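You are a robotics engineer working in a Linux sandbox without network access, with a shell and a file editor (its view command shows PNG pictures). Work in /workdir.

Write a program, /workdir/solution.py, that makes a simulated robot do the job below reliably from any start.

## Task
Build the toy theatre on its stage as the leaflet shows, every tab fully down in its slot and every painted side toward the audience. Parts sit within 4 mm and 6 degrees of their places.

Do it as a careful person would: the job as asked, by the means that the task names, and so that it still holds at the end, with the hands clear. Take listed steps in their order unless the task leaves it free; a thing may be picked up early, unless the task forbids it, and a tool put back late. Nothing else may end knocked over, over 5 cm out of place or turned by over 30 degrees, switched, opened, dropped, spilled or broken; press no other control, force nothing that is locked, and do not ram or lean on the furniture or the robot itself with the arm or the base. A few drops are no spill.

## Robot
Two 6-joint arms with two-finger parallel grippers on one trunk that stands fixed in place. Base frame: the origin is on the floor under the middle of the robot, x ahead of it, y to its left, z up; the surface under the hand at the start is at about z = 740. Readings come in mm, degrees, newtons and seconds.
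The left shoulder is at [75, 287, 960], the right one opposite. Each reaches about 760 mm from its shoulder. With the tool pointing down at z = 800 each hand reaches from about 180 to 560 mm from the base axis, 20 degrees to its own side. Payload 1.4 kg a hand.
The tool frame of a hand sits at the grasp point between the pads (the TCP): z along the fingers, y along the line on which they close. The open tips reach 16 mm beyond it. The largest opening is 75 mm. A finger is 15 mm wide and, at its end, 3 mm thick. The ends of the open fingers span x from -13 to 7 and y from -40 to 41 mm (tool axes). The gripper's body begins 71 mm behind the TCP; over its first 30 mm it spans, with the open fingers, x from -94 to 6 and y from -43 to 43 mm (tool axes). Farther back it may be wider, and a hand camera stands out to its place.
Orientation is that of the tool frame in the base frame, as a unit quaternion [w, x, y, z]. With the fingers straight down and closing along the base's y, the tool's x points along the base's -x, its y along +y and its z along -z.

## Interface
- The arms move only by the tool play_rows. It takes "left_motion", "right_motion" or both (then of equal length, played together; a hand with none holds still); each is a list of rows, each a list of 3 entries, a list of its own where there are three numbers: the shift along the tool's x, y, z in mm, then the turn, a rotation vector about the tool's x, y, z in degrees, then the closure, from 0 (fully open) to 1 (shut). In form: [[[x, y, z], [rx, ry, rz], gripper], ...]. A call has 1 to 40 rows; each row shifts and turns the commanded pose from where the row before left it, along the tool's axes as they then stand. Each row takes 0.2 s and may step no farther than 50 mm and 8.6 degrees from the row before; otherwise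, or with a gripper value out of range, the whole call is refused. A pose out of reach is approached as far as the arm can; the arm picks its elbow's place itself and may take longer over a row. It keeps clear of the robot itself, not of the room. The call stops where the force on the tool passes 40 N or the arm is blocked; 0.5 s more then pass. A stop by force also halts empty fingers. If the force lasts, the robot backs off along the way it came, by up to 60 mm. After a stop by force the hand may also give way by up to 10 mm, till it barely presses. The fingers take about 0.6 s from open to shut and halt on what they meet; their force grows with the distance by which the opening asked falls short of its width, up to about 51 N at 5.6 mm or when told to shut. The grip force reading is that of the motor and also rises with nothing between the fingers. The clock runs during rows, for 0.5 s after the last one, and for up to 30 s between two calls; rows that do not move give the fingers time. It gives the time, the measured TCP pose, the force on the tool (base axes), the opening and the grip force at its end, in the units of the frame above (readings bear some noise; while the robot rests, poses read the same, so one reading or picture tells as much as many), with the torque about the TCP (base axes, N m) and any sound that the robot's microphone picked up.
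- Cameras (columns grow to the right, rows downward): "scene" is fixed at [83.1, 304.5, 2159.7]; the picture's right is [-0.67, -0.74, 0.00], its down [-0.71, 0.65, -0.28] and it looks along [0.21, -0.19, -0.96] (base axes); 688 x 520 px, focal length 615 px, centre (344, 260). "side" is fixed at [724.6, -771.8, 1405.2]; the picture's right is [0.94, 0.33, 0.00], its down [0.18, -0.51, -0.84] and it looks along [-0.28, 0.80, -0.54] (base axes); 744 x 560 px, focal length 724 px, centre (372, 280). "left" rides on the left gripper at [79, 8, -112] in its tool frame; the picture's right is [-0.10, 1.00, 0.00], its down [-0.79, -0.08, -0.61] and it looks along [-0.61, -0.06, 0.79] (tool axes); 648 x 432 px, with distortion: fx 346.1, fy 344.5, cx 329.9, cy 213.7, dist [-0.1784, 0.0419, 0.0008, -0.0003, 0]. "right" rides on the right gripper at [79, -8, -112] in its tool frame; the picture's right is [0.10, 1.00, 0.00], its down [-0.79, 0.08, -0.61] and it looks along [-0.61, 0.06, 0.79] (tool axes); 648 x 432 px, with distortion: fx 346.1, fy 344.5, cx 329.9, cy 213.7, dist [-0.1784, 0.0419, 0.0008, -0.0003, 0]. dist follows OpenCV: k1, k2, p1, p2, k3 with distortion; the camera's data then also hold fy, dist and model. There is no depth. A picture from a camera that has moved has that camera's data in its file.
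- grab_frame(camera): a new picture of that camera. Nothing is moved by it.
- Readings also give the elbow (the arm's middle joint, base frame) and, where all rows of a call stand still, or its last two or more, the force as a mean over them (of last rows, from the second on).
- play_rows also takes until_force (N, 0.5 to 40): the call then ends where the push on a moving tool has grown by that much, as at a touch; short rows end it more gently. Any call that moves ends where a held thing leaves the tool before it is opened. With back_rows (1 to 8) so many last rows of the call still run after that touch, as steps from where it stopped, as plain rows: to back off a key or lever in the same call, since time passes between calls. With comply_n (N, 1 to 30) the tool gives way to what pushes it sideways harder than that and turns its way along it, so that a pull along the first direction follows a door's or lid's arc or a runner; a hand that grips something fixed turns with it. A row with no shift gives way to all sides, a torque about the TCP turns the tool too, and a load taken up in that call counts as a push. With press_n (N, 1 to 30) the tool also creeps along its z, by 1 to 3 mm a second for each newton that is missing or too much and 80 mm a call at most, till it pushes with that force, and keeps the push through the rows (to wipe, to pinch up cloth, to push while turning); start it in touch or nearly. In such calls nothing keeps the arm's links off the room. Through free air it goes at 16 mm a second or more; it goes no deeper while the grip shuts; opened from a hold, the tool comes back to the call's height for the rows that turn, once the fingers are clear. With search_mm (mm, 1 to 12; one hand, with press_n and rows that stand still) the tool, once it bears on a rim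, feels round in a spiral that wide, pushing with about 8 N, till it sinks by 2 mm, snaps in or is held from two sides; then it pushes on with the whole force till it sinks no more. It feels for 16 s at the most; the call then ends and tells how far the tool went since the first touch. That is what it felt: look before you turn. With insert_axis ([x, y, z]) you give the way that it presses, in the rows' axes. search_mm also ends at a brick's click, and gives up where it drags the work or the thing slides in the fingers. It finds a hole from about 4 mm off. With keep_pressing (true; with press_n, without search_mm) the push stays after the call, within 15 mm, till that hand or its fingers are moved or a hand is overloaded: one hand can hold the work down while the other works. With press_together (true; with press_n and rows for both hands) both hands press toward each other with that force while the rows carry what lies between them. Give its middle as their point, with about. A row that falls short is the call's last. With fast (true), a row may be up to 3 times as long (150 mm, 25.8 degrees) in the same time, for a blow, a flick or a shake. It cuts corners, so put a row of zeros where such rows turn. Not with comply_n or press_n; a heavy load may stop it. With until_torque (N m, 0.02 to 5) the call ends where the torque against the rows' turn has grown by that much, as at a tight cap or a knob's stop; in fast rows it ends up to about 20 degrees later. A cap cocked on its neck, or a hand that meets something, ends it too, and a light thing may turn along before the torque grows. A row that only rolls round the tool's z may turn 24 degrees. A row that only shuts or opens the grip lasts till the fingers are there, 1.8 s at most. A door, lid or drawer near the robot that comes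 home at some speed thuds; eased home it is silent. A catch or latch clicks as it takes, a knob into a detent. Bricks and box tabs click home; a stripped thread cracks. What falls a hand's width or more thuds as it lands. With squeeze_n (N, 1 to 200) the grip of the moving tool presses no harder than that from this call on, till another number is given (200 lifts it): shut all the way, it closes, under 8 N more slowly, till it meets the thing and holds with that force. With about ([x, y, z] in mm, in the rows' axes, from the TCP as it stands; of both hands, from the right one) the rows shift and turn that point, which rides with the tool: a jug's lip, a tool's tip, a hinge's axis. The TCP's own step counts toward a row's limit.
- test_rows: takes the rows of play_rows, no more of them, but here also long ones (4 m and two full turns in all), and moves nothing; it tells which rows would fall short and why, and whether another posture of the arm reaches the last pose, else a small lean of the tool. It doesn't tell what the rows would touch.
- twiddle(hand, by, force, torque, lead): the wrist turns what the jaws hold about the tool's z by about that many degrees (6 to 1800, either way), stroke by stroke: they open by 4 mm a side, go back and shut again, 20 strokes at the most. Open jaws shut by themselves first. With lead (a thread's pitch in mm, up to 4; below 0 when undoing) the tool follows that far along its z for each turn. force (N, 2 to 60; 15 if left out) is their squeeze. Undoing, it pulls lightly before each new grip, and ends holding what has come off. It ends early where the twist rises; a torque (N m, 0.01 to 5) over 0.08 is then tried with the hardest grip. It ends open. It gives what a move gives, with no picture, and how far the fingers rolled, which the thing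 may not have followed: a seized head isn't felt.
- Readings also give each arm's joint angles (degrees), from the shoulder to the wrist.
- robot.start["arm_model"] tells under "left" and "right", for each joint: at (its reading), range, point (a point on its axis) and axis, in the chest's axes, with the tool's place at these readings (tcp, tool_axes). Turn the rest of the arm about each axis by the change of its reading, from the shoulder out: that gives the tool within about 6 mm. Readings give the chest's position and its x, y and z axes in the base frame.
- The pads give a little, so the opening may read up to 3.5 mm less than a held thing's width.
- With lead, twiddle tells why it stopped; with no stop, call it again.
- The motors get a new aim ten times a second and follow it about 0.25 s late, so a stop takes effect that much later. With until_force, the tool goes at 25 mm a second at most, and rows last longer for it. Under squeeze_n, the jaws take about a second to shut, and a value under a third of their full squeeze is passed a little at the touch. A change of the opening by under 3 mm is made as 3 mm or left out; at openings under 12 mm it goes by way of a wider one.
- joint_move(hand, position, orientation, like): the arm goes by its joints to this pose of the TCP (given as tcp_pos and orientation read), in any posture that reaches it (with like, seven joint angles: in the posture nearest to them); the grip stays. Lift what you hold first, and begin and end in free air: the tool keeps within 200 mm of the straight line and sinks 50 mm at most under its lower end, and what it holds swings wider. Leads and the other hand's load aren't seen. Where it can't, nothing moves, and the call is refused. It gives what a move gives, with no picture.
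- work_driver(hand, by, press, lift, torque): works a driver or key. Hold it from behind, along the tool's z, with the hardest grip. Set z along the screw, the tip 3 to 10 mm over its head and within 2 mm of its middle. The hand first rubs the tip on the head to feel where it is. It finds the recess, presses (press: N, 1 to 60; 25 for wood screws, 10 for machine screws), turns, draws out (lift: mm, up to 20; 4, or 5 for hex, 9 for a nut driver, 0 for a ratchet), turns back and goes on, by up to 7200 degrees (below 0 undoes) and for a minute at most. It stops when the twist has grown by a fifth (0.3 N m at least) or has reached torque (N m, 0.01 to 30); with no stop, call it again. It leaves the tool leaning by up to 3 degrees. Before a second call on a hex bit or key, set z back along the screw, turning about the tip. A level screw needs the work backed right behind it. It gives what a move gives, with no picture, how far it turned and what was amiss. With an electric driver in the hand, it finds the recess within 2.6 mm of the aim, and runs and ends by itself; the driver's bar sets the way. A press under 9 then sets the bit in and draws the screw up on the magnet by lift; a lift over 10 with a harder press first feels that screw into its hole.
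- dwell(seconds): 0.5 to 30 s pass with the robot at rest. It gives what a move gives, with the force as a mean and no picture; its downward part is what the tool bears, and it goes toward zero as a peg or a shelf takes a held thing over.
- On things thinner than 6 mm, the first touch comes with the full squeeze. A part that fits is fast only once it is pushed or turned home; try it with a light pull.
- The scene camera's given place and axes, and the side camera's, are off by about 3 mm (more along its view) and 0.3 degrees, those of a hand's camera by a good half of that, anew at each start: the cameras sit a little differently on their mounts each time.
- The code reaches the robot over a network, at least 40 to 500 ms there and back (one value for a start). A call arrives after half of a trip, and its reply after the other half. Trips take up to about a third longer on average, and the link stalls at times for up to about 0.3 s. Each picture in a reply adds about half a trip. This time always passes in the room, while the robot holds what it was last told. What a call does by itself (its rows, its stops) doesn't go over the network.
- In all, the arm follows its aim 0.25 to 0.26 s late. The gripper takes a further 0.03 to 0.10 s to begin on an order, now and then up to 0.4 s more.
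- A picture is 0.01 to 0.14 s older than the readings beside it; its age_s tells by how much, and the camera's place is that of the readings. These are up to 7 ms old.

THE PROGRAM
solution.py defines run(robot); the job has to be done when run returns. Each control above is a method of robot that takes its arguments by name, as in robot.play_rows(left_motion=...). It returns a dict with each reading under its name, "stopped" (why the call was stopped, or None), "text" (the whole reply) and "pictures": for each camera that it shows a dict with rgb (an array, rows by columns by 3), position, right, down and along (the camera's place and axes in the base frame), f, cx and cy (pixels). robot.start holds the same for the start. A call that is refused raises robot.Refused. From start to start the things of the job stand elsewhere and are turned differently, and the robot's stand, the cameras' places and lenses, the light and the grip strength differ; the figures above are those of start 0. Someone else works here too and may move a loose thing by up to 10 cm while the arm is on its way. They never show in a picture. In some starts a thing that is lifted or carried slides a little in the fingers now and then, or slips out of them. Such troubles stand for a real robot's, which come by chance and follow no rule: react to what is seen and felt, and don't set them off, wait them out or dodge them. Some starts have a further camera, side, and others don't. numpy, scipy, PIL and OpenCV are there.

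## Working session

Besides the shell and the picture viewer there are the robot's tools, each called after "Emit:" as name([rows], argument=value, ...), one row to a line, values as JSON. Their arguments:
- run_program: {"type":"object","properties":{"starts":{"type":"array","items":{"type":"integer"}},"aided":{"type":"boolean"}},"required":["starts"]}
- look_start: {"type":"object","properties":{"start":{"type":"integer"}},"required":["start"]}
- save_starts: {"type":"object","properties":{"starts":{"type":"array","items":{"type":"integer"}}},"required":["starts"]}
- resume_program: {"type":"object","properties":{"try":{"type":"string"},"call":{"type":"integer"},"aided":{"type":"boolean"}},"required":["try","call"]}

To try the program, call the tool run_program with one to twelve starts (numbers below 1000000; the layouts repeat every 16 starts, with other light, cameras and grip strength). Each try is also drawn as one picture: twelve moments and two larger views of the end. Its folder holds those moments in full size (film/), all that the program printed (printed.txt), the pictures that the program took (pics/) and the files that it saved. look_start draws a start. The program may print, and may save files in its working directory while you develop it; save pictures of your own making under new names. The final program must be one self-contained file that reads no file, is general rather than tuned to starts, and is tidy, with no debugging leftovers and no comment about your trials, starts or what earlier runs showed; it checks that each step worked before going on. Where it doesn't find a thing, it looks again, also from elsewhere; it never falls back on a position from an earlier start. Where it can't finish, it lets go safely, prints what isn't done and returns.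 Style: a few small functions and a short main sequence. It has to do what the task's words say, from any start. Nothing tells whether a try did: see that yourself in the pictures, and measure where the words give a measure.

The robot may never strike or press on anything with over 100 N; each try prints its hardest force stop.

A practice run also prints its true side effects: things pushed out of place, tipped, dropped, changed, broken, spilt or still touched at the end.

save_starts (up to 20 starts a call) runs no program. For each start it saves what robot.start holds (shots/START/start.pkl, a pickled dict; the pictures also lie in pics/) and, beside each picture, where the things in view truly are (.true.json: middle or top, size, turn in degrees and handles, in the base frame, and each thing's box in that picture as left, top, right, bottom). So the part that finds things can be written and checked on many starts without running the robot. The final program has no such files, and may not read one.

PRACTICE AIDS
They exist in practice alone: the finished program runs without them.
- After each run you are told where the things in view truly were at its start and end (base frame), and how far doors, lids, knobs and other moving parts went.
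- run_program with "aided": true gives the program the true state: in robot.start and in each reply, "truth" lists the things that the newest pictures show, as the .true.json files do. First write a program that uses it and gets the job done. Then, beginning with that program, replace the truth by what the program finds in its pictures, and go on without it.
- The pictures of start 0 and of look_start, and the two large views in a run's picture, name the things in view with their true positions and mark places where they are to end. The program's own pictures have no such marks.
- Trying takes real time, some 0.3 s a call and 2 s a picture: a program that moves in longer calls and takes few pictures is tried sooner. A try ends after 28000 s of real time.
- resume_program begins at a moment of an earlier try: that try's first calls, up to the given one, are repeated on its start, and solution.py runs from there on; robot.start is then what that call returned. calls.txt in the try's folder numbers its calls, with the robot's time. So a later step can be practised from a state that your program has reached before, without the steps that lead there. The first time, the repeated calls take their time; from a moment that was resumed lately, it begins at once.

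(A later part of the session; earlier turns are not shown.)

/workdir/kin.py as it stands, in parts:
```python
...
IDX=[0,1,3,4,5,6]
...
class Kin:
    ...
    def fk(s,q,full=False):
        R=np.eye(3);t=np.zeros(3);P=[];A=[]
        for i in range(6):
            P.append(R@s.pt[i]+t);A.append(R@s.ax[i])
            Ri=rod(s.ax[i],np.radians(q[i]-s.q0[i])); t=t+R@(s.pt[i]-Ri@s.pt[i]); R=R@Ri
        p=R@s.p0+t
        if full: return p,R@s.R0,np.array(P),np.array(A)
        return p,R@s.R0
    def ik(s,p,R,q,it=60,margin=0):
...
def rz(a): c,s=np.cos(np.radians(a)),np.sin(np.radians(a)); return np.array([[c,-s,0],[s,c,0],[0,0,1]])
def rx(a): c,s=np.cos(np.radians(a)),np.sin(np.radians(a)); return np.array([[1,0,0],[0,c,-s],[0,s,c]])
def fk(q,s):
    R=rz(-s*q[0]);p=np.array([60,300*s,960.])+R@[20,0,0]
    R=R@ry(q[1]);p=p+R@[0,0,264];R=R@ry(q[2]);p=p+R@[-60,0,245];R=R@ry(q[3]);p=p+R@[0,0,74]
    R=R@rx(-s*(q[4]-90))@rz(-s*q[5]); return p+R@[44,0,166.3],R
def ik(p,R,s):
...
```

View /workdir/v/a.png

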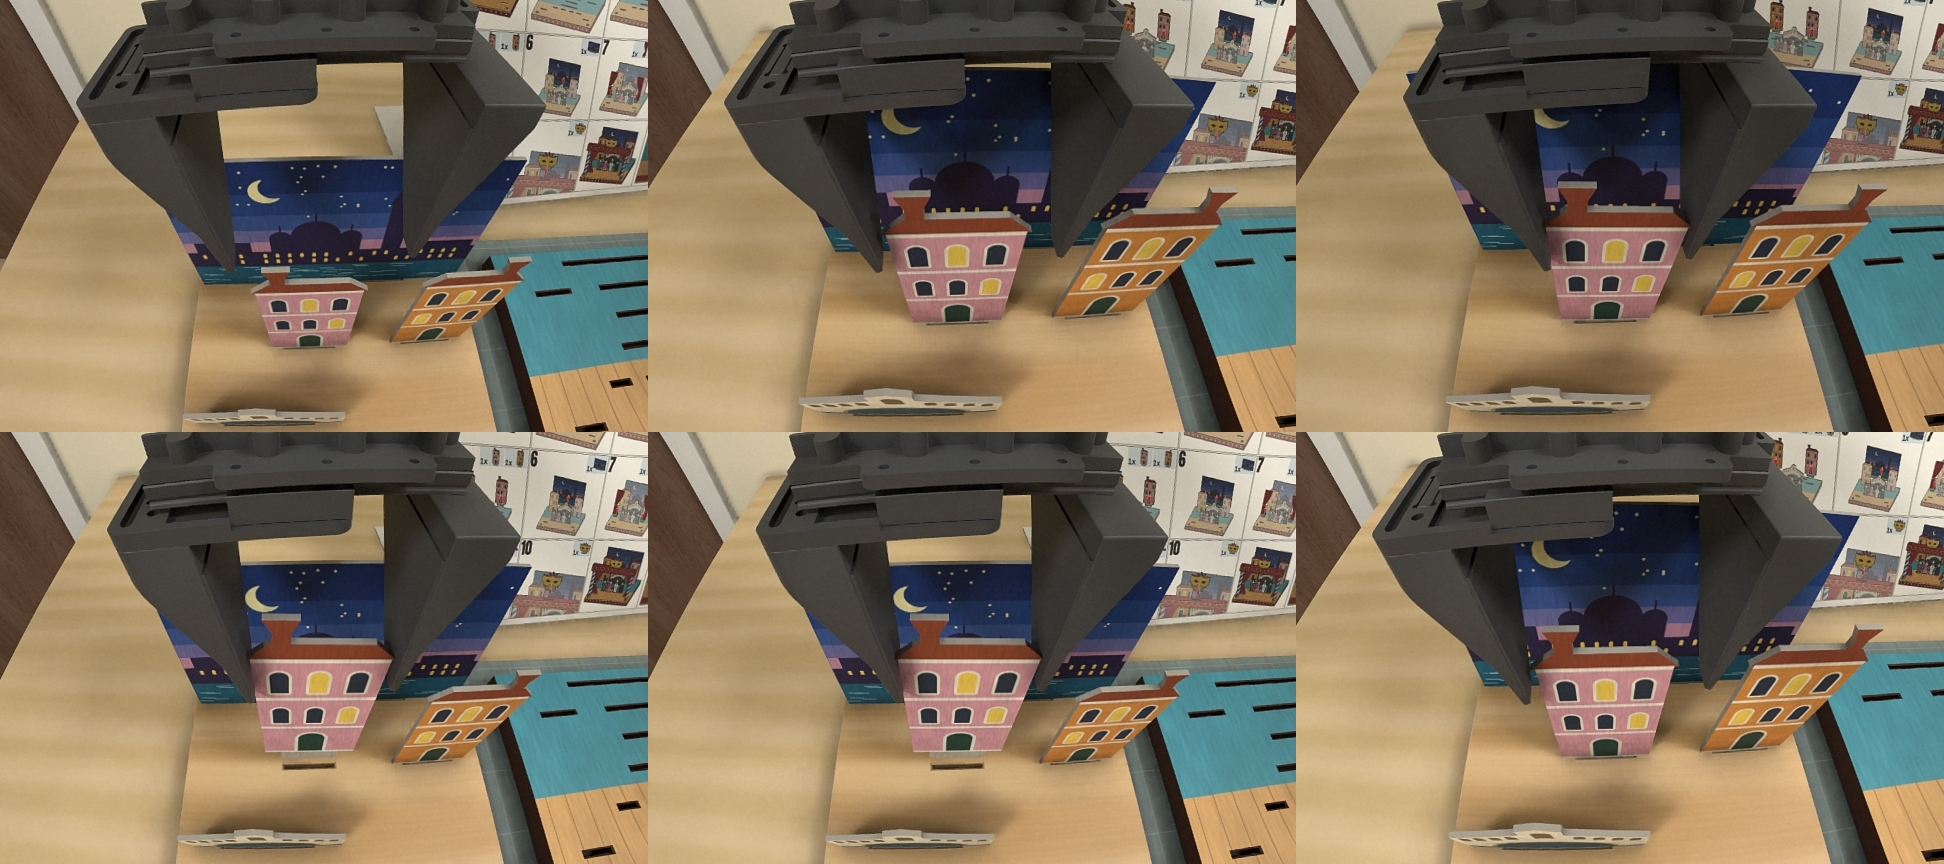

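```bash
cd /workdir
cat > lib1.py <<'E'
import numpy as np, pickle, time
from scipy.spatial.transform import Rotation as Rot
np.set_printoptions(precision=2,suppress=True,linewidth=200)
def rotm(v): return Rot.from_rotvec(np.radians(v)).as_matrix()
def rotv(R): return np.degrees(Rot.from_matrix(R).as_rotvec())
def quat(q): return Rot.from_quat([q[1],q[2],q[3],q[0]]).as_matrix()
DOWN=np.diag([-1.,1,-1]);IDX=[0,1,3,4,5,6]
LIM=np.array([[-148,173],[-88,118],[2,175],[-88,88],[2,178],[-118,118.]])
E
sed -n '/^def ry/,$p' kin.py >> lib1.py; cat >> lib1.py <<'E'
class Arm:
    def __init__(s,robot,name):
        s.robot=robot; s.name=name; s.s=1 if name=='left' else -1; s.take(robot.start); s.cp,s.cR=s.p.copy(),s.R.copy(); s.g=0
    def take(s,r):
        s.r=r; n=s.name
        s.p=np.array(r[n+'_tcp_pos'],float); s.R=quat(r[n+'_orientation']); s.f=np.array(r[n+'_wrist_force']); s.w=r[n+'_grip_width']; s.q=ik(s.p,s.R,s.s)[0]
    def play(s,Q,**kw):
        rows=[]
        for q in Q:
            assert (q>LIM[:,0]).all() and (q<LIM[:,1]).all(),q
            p,R=fk(q,s.s); rows.append([(s.cR.T@(p-s.cp)).tolist(),rotv(s.cR.T@R).tolist(),s.g]); s.cp,s.cR=p,R
        for i in range(0,len(rows),40):
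            r=s.robot.play_rows(**{s.name+'_motion':rows[i:i+40]},**kw); s.take(r)
            assert not r['stopped'],r['stopped']
    def cq(s): return ik(s.cp,s.cR,s.s)[0]
    def go(s,p,R=None,g=None,step=35,hold=1,**kw):
        R=s.cR if R is None else R; s.g=s.g if g is None else g; p=np.array(p,float)
        rv=rotv(s.cR.T@R); n=max(1,int(np.ceil(max(np.linalg.norm(p-s.cp)/step,np.linalg.norm(rv)/7))));Q=[]
        for t in np.arange(1,n+1)/n:
            q,sl=ik(s.cp+(p-s.cp)*t,s.cR@rotm(rv*t),s.s); assert sl>1,(p,sl); Q.append(q)
        s.play(Q+[Q[-1]]*hold,**kw)
E
cat lib1.py > solution.py; cat >> solution.py <<'E'
def run(robot):
    t0=time.time()
    L=Arm(robot,'left');Rr=Arm(robot,'right');log=[]
    def shot(A):
        r=robot.grab_frame(camera=A.name); log.append(dict(name=A.name,pic=r['pictures'][A.name],L=(L.p,L.R,L.w,L.q),R=(Rr.p,Rr.R,Rr.w,Rr.q)))
    Rr.go([300,-380,980]);
    L.go([400,130,930],rx(-20)@rz(-90)@DOWN)
    L.go([450,50,850],step=15); q0=L.cq(); print('start',q0-L.q)
    off=0
    for d in [.2]*9+[-.2]*14+[.1]*8:
        off+=d; L.play([q0+off]); print(round(off,2),L.q-q0,L.p,L.r['time'])
    for rep,(pre,per) in enumerate(((2,1),(-2,1),(2,2),(-2,2),(2,2))):
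        L.play([q0+pre]*2); 
        A=np.array([.3,.8,.65,.35,.5,.5]);Q=[]
        for i,a in enumerate(np.linspace(2.2 if per==1 else 1.7,.5,12 if per==1 else 8)): Q+=[q0+A*a*(-1)**i]*per
        L.play(Q+[q0]); print('dither',per,L.q-q0,L.p-L.cp)
    print('real',time.time()-t0)
    L.go([400,130,930])
    # gripper portraits: the left hand seen by the right camera
    L.go([400,130,930],DOWN); Rr.go([330,-120,900],rx(38)@rz(90)@DOWN); shot(Rr)
    L.go(L.cp,g=.96,hold=5); shot(Rr)
    L.go(L.cp,rz(-88)@DOWN); shot(Rr)
    L.go(L.cp,g=0,hold=5); shot(Rr)
    L.go(L.cp,rz(45)@DOWN); shot(Rr)
    L.go([400,130,850],DOWN,g=.96,hold=5); shot(Rr)
    L.go([400,130,850],rz(-88)@DOWN); shot(Rr)
    for g in (0,.2,.4,.6,.8,.9,.96,1):
        L.go(L.cp,g=g,hold=5); shot(L)
    print('real',time.time()-t0)
    pickle.dump((dict(robot.start),log),open('log.pkl','wb'))
    L.go([400,130,930],DOWN)
    r=robot.play_rows(left_motion=[[[0,0,-40],[0,0,0],1]]*6); print(r['text'][-700:], r['stopped'], [k for k in r if not k.startswith(('left_','right_'))])
E
```

```text
(no output)
```

Emit:
run_program(starts=[13])

```text
start 13: the program crashed; ended at 39 s after 38 calls; force stops 0; side effects: none; picture: runs/007_start13/film.png
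truly, at the start (base frame, mm): toy stage middle [431.0, 18.0, 760.0], turned -91.0 degrees; cream bridge middle [411.0, 351.0, 795.0], turned -91.0 degrees; black gondola middle [354.0, 249.0, 781.0], turned -91.0 degrees; teal wave strip middle [300.0, 344.0, 771.0], turned -91.0 degrees; red harlequin figure middle [346.0, -291.0, 791.0], turned -91.0 degrees; pink lady figure middle [345.0, -347.0, 791.0], turned -91.0 degrees; white clown figure middle [348.0, -179.0, 794.0], turned -91.0 degrees; black doctor figure middle [347.0, -235.0, 792.0], turned -91.0 degrees; orange house middle [464.0, 230.0, 822.0], turned -91.0 degrees; pink house middle [465.0, 320.0, 822.0], turned -91.0 degrees; blue backdrop middle [522.0, 299.0, 829.0], turned -91.0 degrees; left red curtain middle [512.0, -195.0, 822.0], turned -91.0 degrees; right red curtain middle [511.0, -275.0, 822.0], turned -91.0 degrees; gold mask crest middle [291.0, -262.0, 784.0], turned -91.0 degrees; striped column middle [456.0, -309.0, 829.0], turned -91.0 degrees; striped column middle [455.0, -356.0, 829.0], turned -91.0 degrees
truly, at the end (base frame, mm): toy stage middle [431.0, 18.0, 760.0], turned -91.0 degrees; cream bridge middle [411.0, 351.0, 795.0], turned -91.0 degrees; black gondola middle [354.0, 249.0, 781.0], turned -91.0 degrees; teal wave strip middle [300.0, 344.0, 771.0], turned -91.0 degrees; red harlequin figure middle [346.0, -291.0, 791.0], turned -91.0 degrees; pink lady figure middle [345.0, -347.0, 791.0], turned -91.0 degrees; white clown figure middle [348.0, -179.0, 794.0], turned -91.0 degrees; black doctor figure middle [347.0, -235.0, 792.0], turned -91.0 degrees; orange house middle [464.0, 230.0, 822.0], turned -91.0 degrees; pink house middle [465.0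, 320.0, 822.0], turned -91.0 degrees; blue backdrop middle [522.0, 299.0, 829.0], turned -91.0 degrees; left red curtain middle [512.0, -195.0, 822.0], turned -91.0 degrees; right red curtain middle [511.0, -275.0, 822.0], turned -91.0 degrees; gold mask crest middle [291.0, -262.0, 784.0], turned -91.0 degrees; striped column middle [456.0, -309.0, 829.0], turned -91.0 degrees; striped column middle [455.0, -356.0, 829.0], turned -91.0 degrees
9] [440.3  51.5 843.1] 12.8
1.2 [0.78 0.42 1.07 0.8  0.67 0.55] [438.7  51.7 841.6] 13.6
1.4 [1.15 0.78 1.02 1.29 1.15 0.61] [435.6  51.8 838.9] 14.4
1.6 [1.18 1.02 1.05 1.45 1.05 1.07] [433.8  52.1 837. ] 15.2
1.8 [1.57 1.09 1.51 1.59 1.48 1.26] [429.9  52.4 834.4] 15.9
1.6 [1.48 1.15 1.49 1.58 1.37 1.34] [430.1  52.7 834.1] 16.7
1.4 [1.4  1.13 1.47 1.5  1.45 1.28] [431.   53.1 834.3] 17.5
1.2 [1.29 1.16 1.42 1.32 1.39 1.19] [432.3  53.2 834.3] 18.3
1.0 [1.22 1.07 1.28 1.2  1.43 1.17] [433.9  52.9 835.6] 19.1
0.8 [1.09 1.05 1.19 0.75 1.29 1.21] [436.3  52.1 836.2] 19.9
0.6 [0.93 1.07 1.01 0.82 1.24 1.15] [437.5  52.7 836.8] 20.7
0.4 [0.59 1.06 0.95 0.49 0.83 0.65] [440.2  53.  837.3] 21.5
0.2 [0.48 1.06 0.48 0.53 0.72 0.61] [442.6  52.2 839.4] 22.4
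0.0 [0.23 1.04 0.14 0.21 0.37 0.24] [446.2  51.3 841.2] 23.2
-0.2 [ 0.15  0.97 -0.11  0.19  0.4   0.2 ] [448.   51.1 842.9] 24.0
-0.4 [-0.2   0.69 -0.31 -0.11 -0.1   0.02] [451.4  50.7 846.2] 24.8
-0.6 [-0.34  0.37 -0.65 -0.47 -0.16 -0.21] [455.5  49.5 850.4] 25.6
-0.8 [-0.46  0.23 -0.45 -0.67 -0.08 -0.15] [456.1  50.5 850.6] 26.4
-1.0 [-0.76  0.16 -0.72 -0.61 -0.52 -0.69] [458.3  50.8 852.5] 27.2
-0.9 [-0.7  -0.03 -0.54 -0.99 -0.48 -0.58] [458.9  50.  853.3] 28.0
-0.8 [-0.66 -0.09 -0.53 -1.04 -0.51 -0.69] [459.   49.5 853.8] 28.8
-0.7 [-0.69 -0.03 -0.63 -0.75 -0.58 -0.66] [458.3  49.9 853.7] 29.6
-0.6 [-0.63 -0.05 -0.43 -0.82 -0.54 -0.71] [457.5  50.  852.9] 30.4
-0.5 [-0.56 -0.09 -0.36 -0.52 -0.45 -0.7 ] [456.   50.5 852.7] 31.2
-0.4 [-0.52 -0.09 -0.35 -0.54 -0.44 -0.65] [455.8  50.2 852.7] 32.0
-0.3 [-0.46 -0.17 -0.18 -0.66 -0.43 -0.6 ] [455.3  50.  852.5] 32.8
-0.2 [-0.44 -0.08 -0.1  -0.15 -0.33 -0.36] [452.8  51.5 851.2] 33.8
dither 1 [ 0.13  0.51 -0.37  0.39  0.23 -0.13] [-0.7  0.  -2.4]
Traceback (most recent call last):
  File "solution.py", line 60, in run
    L.play(Q+[q0]); print('dither',per,L.q-q0,L.p-L.cp)
    ~~~~~~^^^^^^^^
  File "solution.py", line 36, in play
    r=s.robot.play_rows(**{s.name+'_motion':rows[i:i+40]},**kw); s.take(r)
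Refused: row 1 steps farther than a row can; nothing moved
```

```bash
cd /workdir; head -7 runs/007_start13/printed.txt; python3 - <<'E'
s=open('solution.py').read()
a=s.index("    L.go([450,50,850],step=15)");b=s.index("    print('real',time.time()-t0)")
s=s[:a]+'''    L.go([450,50,850],step=15); q0=L.cq()
    def rep(tag): print(tag,L.q-q0,np.array(L.r['left_joint angles'])[IDX]-q0,L.p-fk(q0,1)[0],L.f,L.r['time'])
    rep('start')
    for i in range(4): L.play([q0]*2); rep('hold')
    A=np.array([.3,.8,.65,.35,.5,.5])
    for pre,per,a0,a1,n in ((2,1,2.2,.5,12),(-2,1,2.2,.5,12),(2,2,1.6,.3,8),(-2,2,1.6,.3,8),(2,2,1.2,.2,12),(-2,2,1.2,.2,12)):
        L.play([q0+pre*.5,q0+pre,q0+pre]);L.play([q0+pre*.5,q0]);rep('before')
        Q=[]
        for i,a in enumerate(np.linspace(a0,a1,n)): Q+=[q0+A*a*(-1)**i]*per
        L.play(Q+[q0]); rep('dither%d'%per)
    for trial in range(4):
        tgt=np.array([450,50,850.])+np.random.RandomState(trial).randn(3)*3
        for i in range(6):
            L.go(L.cp+(tgt-L.p),hold=0); print('servo',trial,L.p-tgt,L.cp-tgt,rotv(L.R@L.cR.T))
'''+s[b:]
open('solution.py','w').write(s)
E
```

```text
start [ 0.25  0.52 -0.23 -0.53  0.27  0.35]
0.2 [-0.06 -0.45  0.11  0.5  -0.04 -0.33] [448.9  51.3 852.8] 9.4
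0.4 [ 0.16 -0.5   0.41  0.08  0.26  0.22] [448.2  50.4 851.9] 10.4
0.6 [ 0.21 -0.09  0.18  0.39  0.25  0.11] [447.3  50.5 849.7] 11.2
0.8 [0.45 0.16 0.55 0.55 0.36 0.14] [443.7  50.8 846. ] 12.0
1.0 [0.7  0.31 0.91 0.69 0.72 0.69] [440.3  51.5 843.1] 12.8
1.2 [0.78 0.42 1.07 0.8  0.67 0.55] [438.7  51.7 841.6] 13.6
```

Emit:
run_program(starts=[13])

```text
start 13: the program ran to its end; ended at 121 s after 83 calls; force stops 0; side effects: none; picture: runs/008_start13/film.png
truly, at the start (base frame, mm): toy stage middle [431.0, 18.0, 760.0], turned -91.0 degrees; cream bridge middle [411.0, 351.0, 795.0], turned -91.0 degrees; black gondola middle [354.0, 249.0, 781.0], turned -91.0 degrees; teal wave strip middle [300.0, 344.0, 771.0], turned -91.0 degrees; red harlequin figure middle [346.0, -291.0, 791.0], turned -91.0 degrees; pink lady figure middle [345.0, -347.0, 791.0], turned -91.0 degrees; white clown figure middle [348.0, -179.0, 794.0], turned -91.0 degrees; black doctor figure middle [347.0, -235.0, 792.0], turned -91.0 degrees; orange house middle [464.0, 230.0, 822.0], turned -91.0 degrees; pink house middle [465.0, 320.0, 822.0], turned -91.0 degrees; blue backdrop middle [522.0, 299.0, 829.0], turned -91.0 degrees; left red curtain middle [512.0, -195.0, 822.0], turned -91.0 degrees; right red curtain middle [511.0, -275.0, 822.0], turned -91.0 degrees; gold mask crest middle [291.0, -262.0, 784.0], turned -91.0 degrees; striped column middle [456.0, -309.0, 829.0], turned -91.0 degrees; striped column middle [455.0, -356.0, 829.0], turned -91.0 degrees
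truly, at the end (base frame, mm): toy stage middle [431.0, 18.0, 760.0], turned -91.0 degrees; cream bridge middle [411.0, 351.0, 795.0], turned -91.0 degrees; black gondola middle [354.0, 249.0, 781.0], turned -91.0 degrees; teal wave strip middle [300.0, 344.0, 771.0], turned -91.0 degrees; red harlequin figure middle [346.0, -291.0, 791.0], turned -91.0 degrees; pink lady figure middle [345.0, -347.0, 791.0], turned -91.0 degrees; white clown figure middle [348.0, -179.0, 794.0], turned -91.0 degrees; black doctor figure middle [347.0, -235.0, 792.0], turned -91.0 degrees; orange house middle [464.0, 230.0, 822.0], turned -91.0 degrees; pink house middle [465.0, 320.0, 822.0], turned -91.0 degrees; blue backdrop middle [522.0, 299.0, 829.0], turned -91.0 degrees; left red curtain middle [512.0, -195.0, 822.0], turned -91.0 degrees; right red curtain middle [511.0, -275.0, 822.0], turned -91.0 degrees; gold mask crest middle [291.0, -262.0, 784.0], turned -91.0 degrees; striped column middle [456.0, -309.0, 829.0], turned -91.0 degrees; striped column middle [455.0, -356.0, 829.0], turned -91.0 degrees
servo 0 [ 0.31 -1.6   2.56] [ 1.79 -0.3  -0.66] [-0.2  -0.8   0.14]
servo 0 [ 0.51 -1.4   1.86] [ 1.48  1.3  -3.23] [-0.2  -0.64  0.11]
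servo 0 [ 0.71 -0.6   0.76] [ 0.98  2.7  -5.09] [-0.2  -0.77  0.3 ]
servo 0 [-0.19  0.3  -0.74] [ 0.27  3.3  -5.86] [-0.11 -0.54  0.18]
servo 0 [ 0.31  1.2  -1.34] [ 0.46  3.   -5.12] [-0.03 -0.49  0.  ]
servo 1 [-1.27  2.84  0.88] [ 0.15  1.8  -3.78] [ 0.05 -0.28 -0.2 ]
servo 1 [ 0.33  1.44 -1.82] [ 1.43 -1.03 -4.67] [ 0.13 -0.2  -0.21]
servo 1 [ 1.43 -0.16 -0.02] [ 1.1  -2.47 -2.85] [ 0.05 -0.47 -0.33]
servo 1 [ 1.33 -0.46  0.08] [-0.33 -2.3  -2.84] [-0.11 -0.47 -0.33]
servo 1 [ 1.33 -0.56  0.28] [-1.65 -1.84 -2.92] [-0.11 -0.47 -0.33]
servo 1 [-0.07  0.04 -1.52] [-2.98 -1.27 -3.21] [ 0.13 -0.23 -0.37]
servo 2 [-2.85  1.87 -8.89] [-2.91 -1.31 -1.69] [ 0.7   0.85 -0.31]
servo 2 [-2.45  1.67 -3.89] [-0.06 -3.18  7.2 ] [ 0.78  1.09 -0.36]
servo 2 [ 3.15 -2.23  5.41] [ 2.39 -4.85 11.09] [ 0.3   0.26 -0.38]
servo 2 [ 0.95 -1.03  1.81] [-0.76 -2.62  5.68] [ 0.37  0.33 -0.47]
servo 2 [-1.85  0.57 -1.59] [-1.71 -1.58  3.88] [ 0.62  0.61 -0.27]
servo 2 [-1.95  0.67 -1.79] [ 0.14 -2.15  5.47] [ 0.62  0.74 -0.46]
servo 3 [ 1.03 -3.31  8.71] [ 2.09 -2.82  7.26] [-0.03 -0.36 -0.18]
servo 3 [ 1.63 -1.41  4.51] [ 1.06  0.49 -1.45] [-0.12 -0.59 -0.06]
servo 3 [-0.27 -0.01 -0.99] [-0.58  1.9  -5.96] [ 0.13 -0.17 -0.05]
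servo 3 [-0.37  0.09 -1.19] [-0.31  1.91 -4.97] [ 0.13 -0.17 -0.05]
servo 3 [-0.17  0.39 -0.89] [ 0.05  1.82 -3.78] [ 0.13 -0.17 -0.05]
servo 3 [-0.17  0.39 -1.09] [ 0.22  1.43 -2.89] [ 0.13 -0.17 -0.05]
real 30.667717218399048
real 56.376009702682495
ngles: [24.2, 34.9, 0.0, 57.3, 87.5, 90.0, 23.3]
left_elbow: [216.1, 229.9, 1177.0]
left hand out of reach, approached as far as the arm can: row 2 (row 2: joint 4 at its end (1 is at the shoulder); short by 24.0 mm and 0.0 degrees)
right_tcp_pos: [329.5, -121.6, 901.0]
right_orientation: [0.229, -0.666, 0.673, 0.228]
right_wrist_force: [-1.1, -0.4, 1.2]
right_moment: [-0.07, 0.04, -0.06]
right_grip_width: 74.9
right_finger_force: 0.1
right_joint angles: [22.5, 3.4, 0.0, 122.0, 37.9, 55.8, -61.7]
right_elbow: [92.9, -286.0, 1223.9]
left joints allow a turn about the tool's z of: [150.0, -90.0]
chest position: [-0.0, -0.1, 960.0]
chest axes: [[1.0, 0.0, 0.0], [0.0, 1.0, 0.0], [0.0, 0.0, 1.0]] None ['stopped', 'text', 'time', 'left hand out of reach, approached as far as the arm can', "left joints allow a turn about the tool's z of", 'chest position', 'chest axes', 'pictures']
```

```bash
cd /workdir; ls; head -80 runs/008_start13/printed.txt
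```

```text
cal13.pkl
cam13.pkl
geo.py
kin.py
layouts.txt
lib0.py
lib1.py
pics
runs
shots
solution.py
start0
t1.py
t10.py
t2.py
t3.py
t4.py
t5.py
t6.py
t7.py
t8.py
t9.py
v
vis.py
start [-0.3  -0.7   0.53  0.31 -0.31 -0.37] [-0.21 -0.67  0.6   0.29 -0.25 -0.41] [-1.3  2.7  2.9] [-5.7  4.   0.3] 8.6
hold [-0.3  -0.7   0.53  0.31 -0.31 -0.37] [-0.21 -0.67  0.5   0.29 -0.25 -0.41] [-1.3  2.7  2.9] [-5.7  3.2 -0.2] 9.6
hold [-0.3  -0.67  0.48  0.33 -0.33 -0.45] [-0.21 -0.67  0.5   0.29 -0.25 -0.41] [-1.2  2.6  2.9] [-6.3  3.4  0.2] 10.6
hold [-0.29 -0.66  0.47  0.34 -0.33 -0.44] [-0.21 -0.67  0.5   0.29 -0.25 -0.41] [-1.2  2.5  2.9] [-5.9  3.   0. ] 11.6
hold [-0.28 -0.66  0.43  0.36 -0.32 -0.43] [-0.21 -0.67  0.5   0.29 -0.25 -0.41] [-1.2  2.4  3. ] [-4.9  3.1  0.3] 12.6
before [0.37 1.13 0.26 0.37 0.52 0.64] [0.39 1.13 0.3  0.29 0.55 0.59] [ -5.8   1.5 -10.1] [-5.6  2.2 -3. ] 14.8
dither1 [ 0.02  0.37 -0.52  0.34  0.13 -0.11] [ 0.09  0.33 -0.3   0.19  0.25 -0.11] [ 0.7 -0.1 -0.6] [ 0.9 -0.8 -0.3] 18.0
before [-0.31 -0.54 -0.49 -0.25 -0.24 -0.66] [-0.31 -0.57 -0.4  -0.31 -0.25 -0.71] [ 5.5 -0.9  6.7] [-2.4  3.3  1.8] 20.2
dither1 [ 0.02  0.06  0.23 -0.09  0.13 -0.11] [-0.01  0.03  0.3  -0.11  0.15 -0.11] [-0.6  0.7 -1.5] [-5.2  3.5 -1.2] 23.5
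before [0.27 1.18 0.33 0.39 0.64 0.43] [0.29 1.13 0.3  0.39 0.55 0.39] [ -5.5   2.8 -10.8] [-6.8  2.7 -2. ] 25.7
dither2 [ 0.05  0.39 -0.03 -0.06  0.16 -0.09] [-0.01  0.43  0.   -0.01  0.15 -0.01] [-0.2  0.2 -2.9] [ 0.9 -0.2 -0.8] 29.7
before [-0.2  -0.39 -0.95 -0.26 -0.14 -0.35] [-0.21 -0.37 -1.   -0.21 -0.15 -0.41] [ 6.8 -2.5  7.7] [ 1.  -0.5  1.4] 31.9
dither2 [ 0.06  0.55 -0.4   0.38  0.21 -0.12] [ 0.09  0.43 -0.3   0.29  0.25 -0.11] [-0.3  0.4 -2.6] [-4.   1.1 -1.2] 35.9
before [0.27 0.76 0.49 0.33 0.54 0.24] [0.29 0.83 0.3  0.49 0.55 0.29] [-5.3  2.4 -8.3] [ 2.2 -1.4 -1.5] 38.0
dither2 [ 0.07  0.52  0.12  0.05  0.03 -0.04] [ 0.09  0.53  0.1   0.09  0.05 -0.01] [-1.8  0.6 -4.6] [-5.9  2.3 -1.1] 43.8
before [-0.3  -0.66 -0.5  -0.24 -0.28 -0.71] [-0.31 -0.67 -0.6  -0.11 -0.25 -0.71] [ 5.6 -1.2  7.7] [ 6.3 -2.   1.1] 45.9
dither2 [ 0.01 -0.14  0.2  -0.26  0.27 -0.07] [-0.01 -0.07  0.1  -0.21  0.15 -0.11] [0.7 0.5 0.2] [ 1.7 -0.6  0.8] 51.5
servo 0 [-2.49 -0.2   0.46] [-0.7 -0.5 -0.2] [-0.03 -0.31  0.14]
servo 0 [ 0.31 -1.6   2.56] [ 1.79 -0.3  -0.66] [-0.2  -0.8   0.14]
servo 0 [ 0.51 -1.4   1.86] [ 1.48  1.3  -3.23] [-0.2  -0.64  0.11]
servo 0 [ 0.71 -0.6   0.76] [ 0.98  2.7  -5.09] [-0.2  -0.77  0.3 ]
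servo 0 [-0.19  0.3  -0.74] [ 0.27  3.3  -5.86] [-0.11 -0.54  0.18]
servo 0 [ 0.31  1.2  -1.34] [ 0.46  3.   -5.12] [-0.03 -0.49  0.  ]
servo 1 [-1.27  2.84  0.88] [ 0.15  1.8  -3.78] [ 0.05 -0.28 -0.2 ]
servo 1 [ 0.33  1.44 -1.82] [ 1.43 -1.03 -4.67] [ 0.13 -0.2  -0.21]
servo 1 [ 1.43 -0.16 -0.02] [ 1.1  -2.47 -2.85] [ 0.05 -0.47 -0.33]
servo 1 [ 1.33 -0.46  0.08] [-0.33 -2.3  -2.84] [-0.11 -0.47 -0.33]
servo 1 [ 1.33 -0.56  0.28] [-1.65 -1.84 -2.92] [-0.11 -0.47 -0.33]
servo 1 [-0.07  0.04 -1.52] [-2.98 -1.27 -3.21] [ 0.13 -0.23 -0.37]
servo 2 [-2.85  1.87 -8.89] [-2.91 -1.31 -1.69] [ 0.7   0.85 -0.31]
servo 2 [-2.45  1.67 -3.89] [-0.06 -3.18  7.2 ] [ 0.78  1.09 -0.36]
servo 2 [ 3.15 -2.23  5.41] [ 2.39 -4.85 11.09] [ 0.3   0.26 -0.38]
servo 2 [ 0.95 -1.03  1.81] [-0.76 -2.62  5.68] [ 0.37  0.33 -0.47]
servo 2 [-1.85  0.57 -1.59] [-1.71 -1.58  3.88] [ 0.62  0.61 -0.27]
servo 2 [-1.95  0.67 -1.79] [ 0.14 -2.15  5.47] [ 0.62  0.74 -0.46]
servo 3 [ 1.03 -3.31  8.71] [ 2.09 -2.82  7.26] [-0.03 -0.36 -0.18]
servo 3 [ 1.63 -1.41  4.51] [ 1.06  0.49 -1.45] [-0.12 -0.59 -0.06]
servo 3 [-0.27 -0.01 -0.99] [-0.58  1.9  -5.96] [ 0.13 -0.17 -0.05]
servo 3 [-0.37  0.09 -1.19] [-0.31  1.91 -4.97] [ 0.13 -0.17 -0.05]
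servo 3 [-0.17  0.39 -0.89] [ 0.05  1.82 -3.78] [ 0.13 -0.17 -0.05]
servo 3 [-0.17  0.39 -1.09] [ 0.22  1.43 -2.89] [ 0.13 -0.17 -0.05]
real 30.667717218399048
real 56.376009702682495
ngles: [24.2, 34.9, 0.0, 57.3, 87.5, 90.0, 23.3]
left_elbow: [216.1, 229.9, 1177.0]
left hand out of reach, approached as far as the arm can: row 2 (row 2: joint 4 at its end (1 is at the shoulder); short by 24.0 mm and 0.0 degrees)
right_tcp_pos: [329.5, -121.6, 901.0]
right_orientation: [0.229, -0.666, 0.673, 0.228]
right_wrist_force: [-1.1, -0.4, 1.2]
right_moment: [-0.07, 0.04, -0.06]
right_grip_width: 74.9
right_finger_force: 0.1
right_joint angles: [22.5, 3.4, 0.0, 122.0, 37.9, 55.8, -61.7]
right_elbow: [92.9, -286.0, 1223.9]
left joints allow a turn about the tool's z of: [150.0, -90.0]
chest position: [-0.0, -0.1, 960.0]
chest axes: [[1.0, 0.0, 0.0], [0.0, 1.0, 0.0], [0.0, 0.0, 1.0]] None ['stopped', 'text', 'time', 'left hand out of reach, approached as far as the arm can', "left joints allow a turn about the tool's z of", 'chest position', 'chest axes', 'pictures']
```

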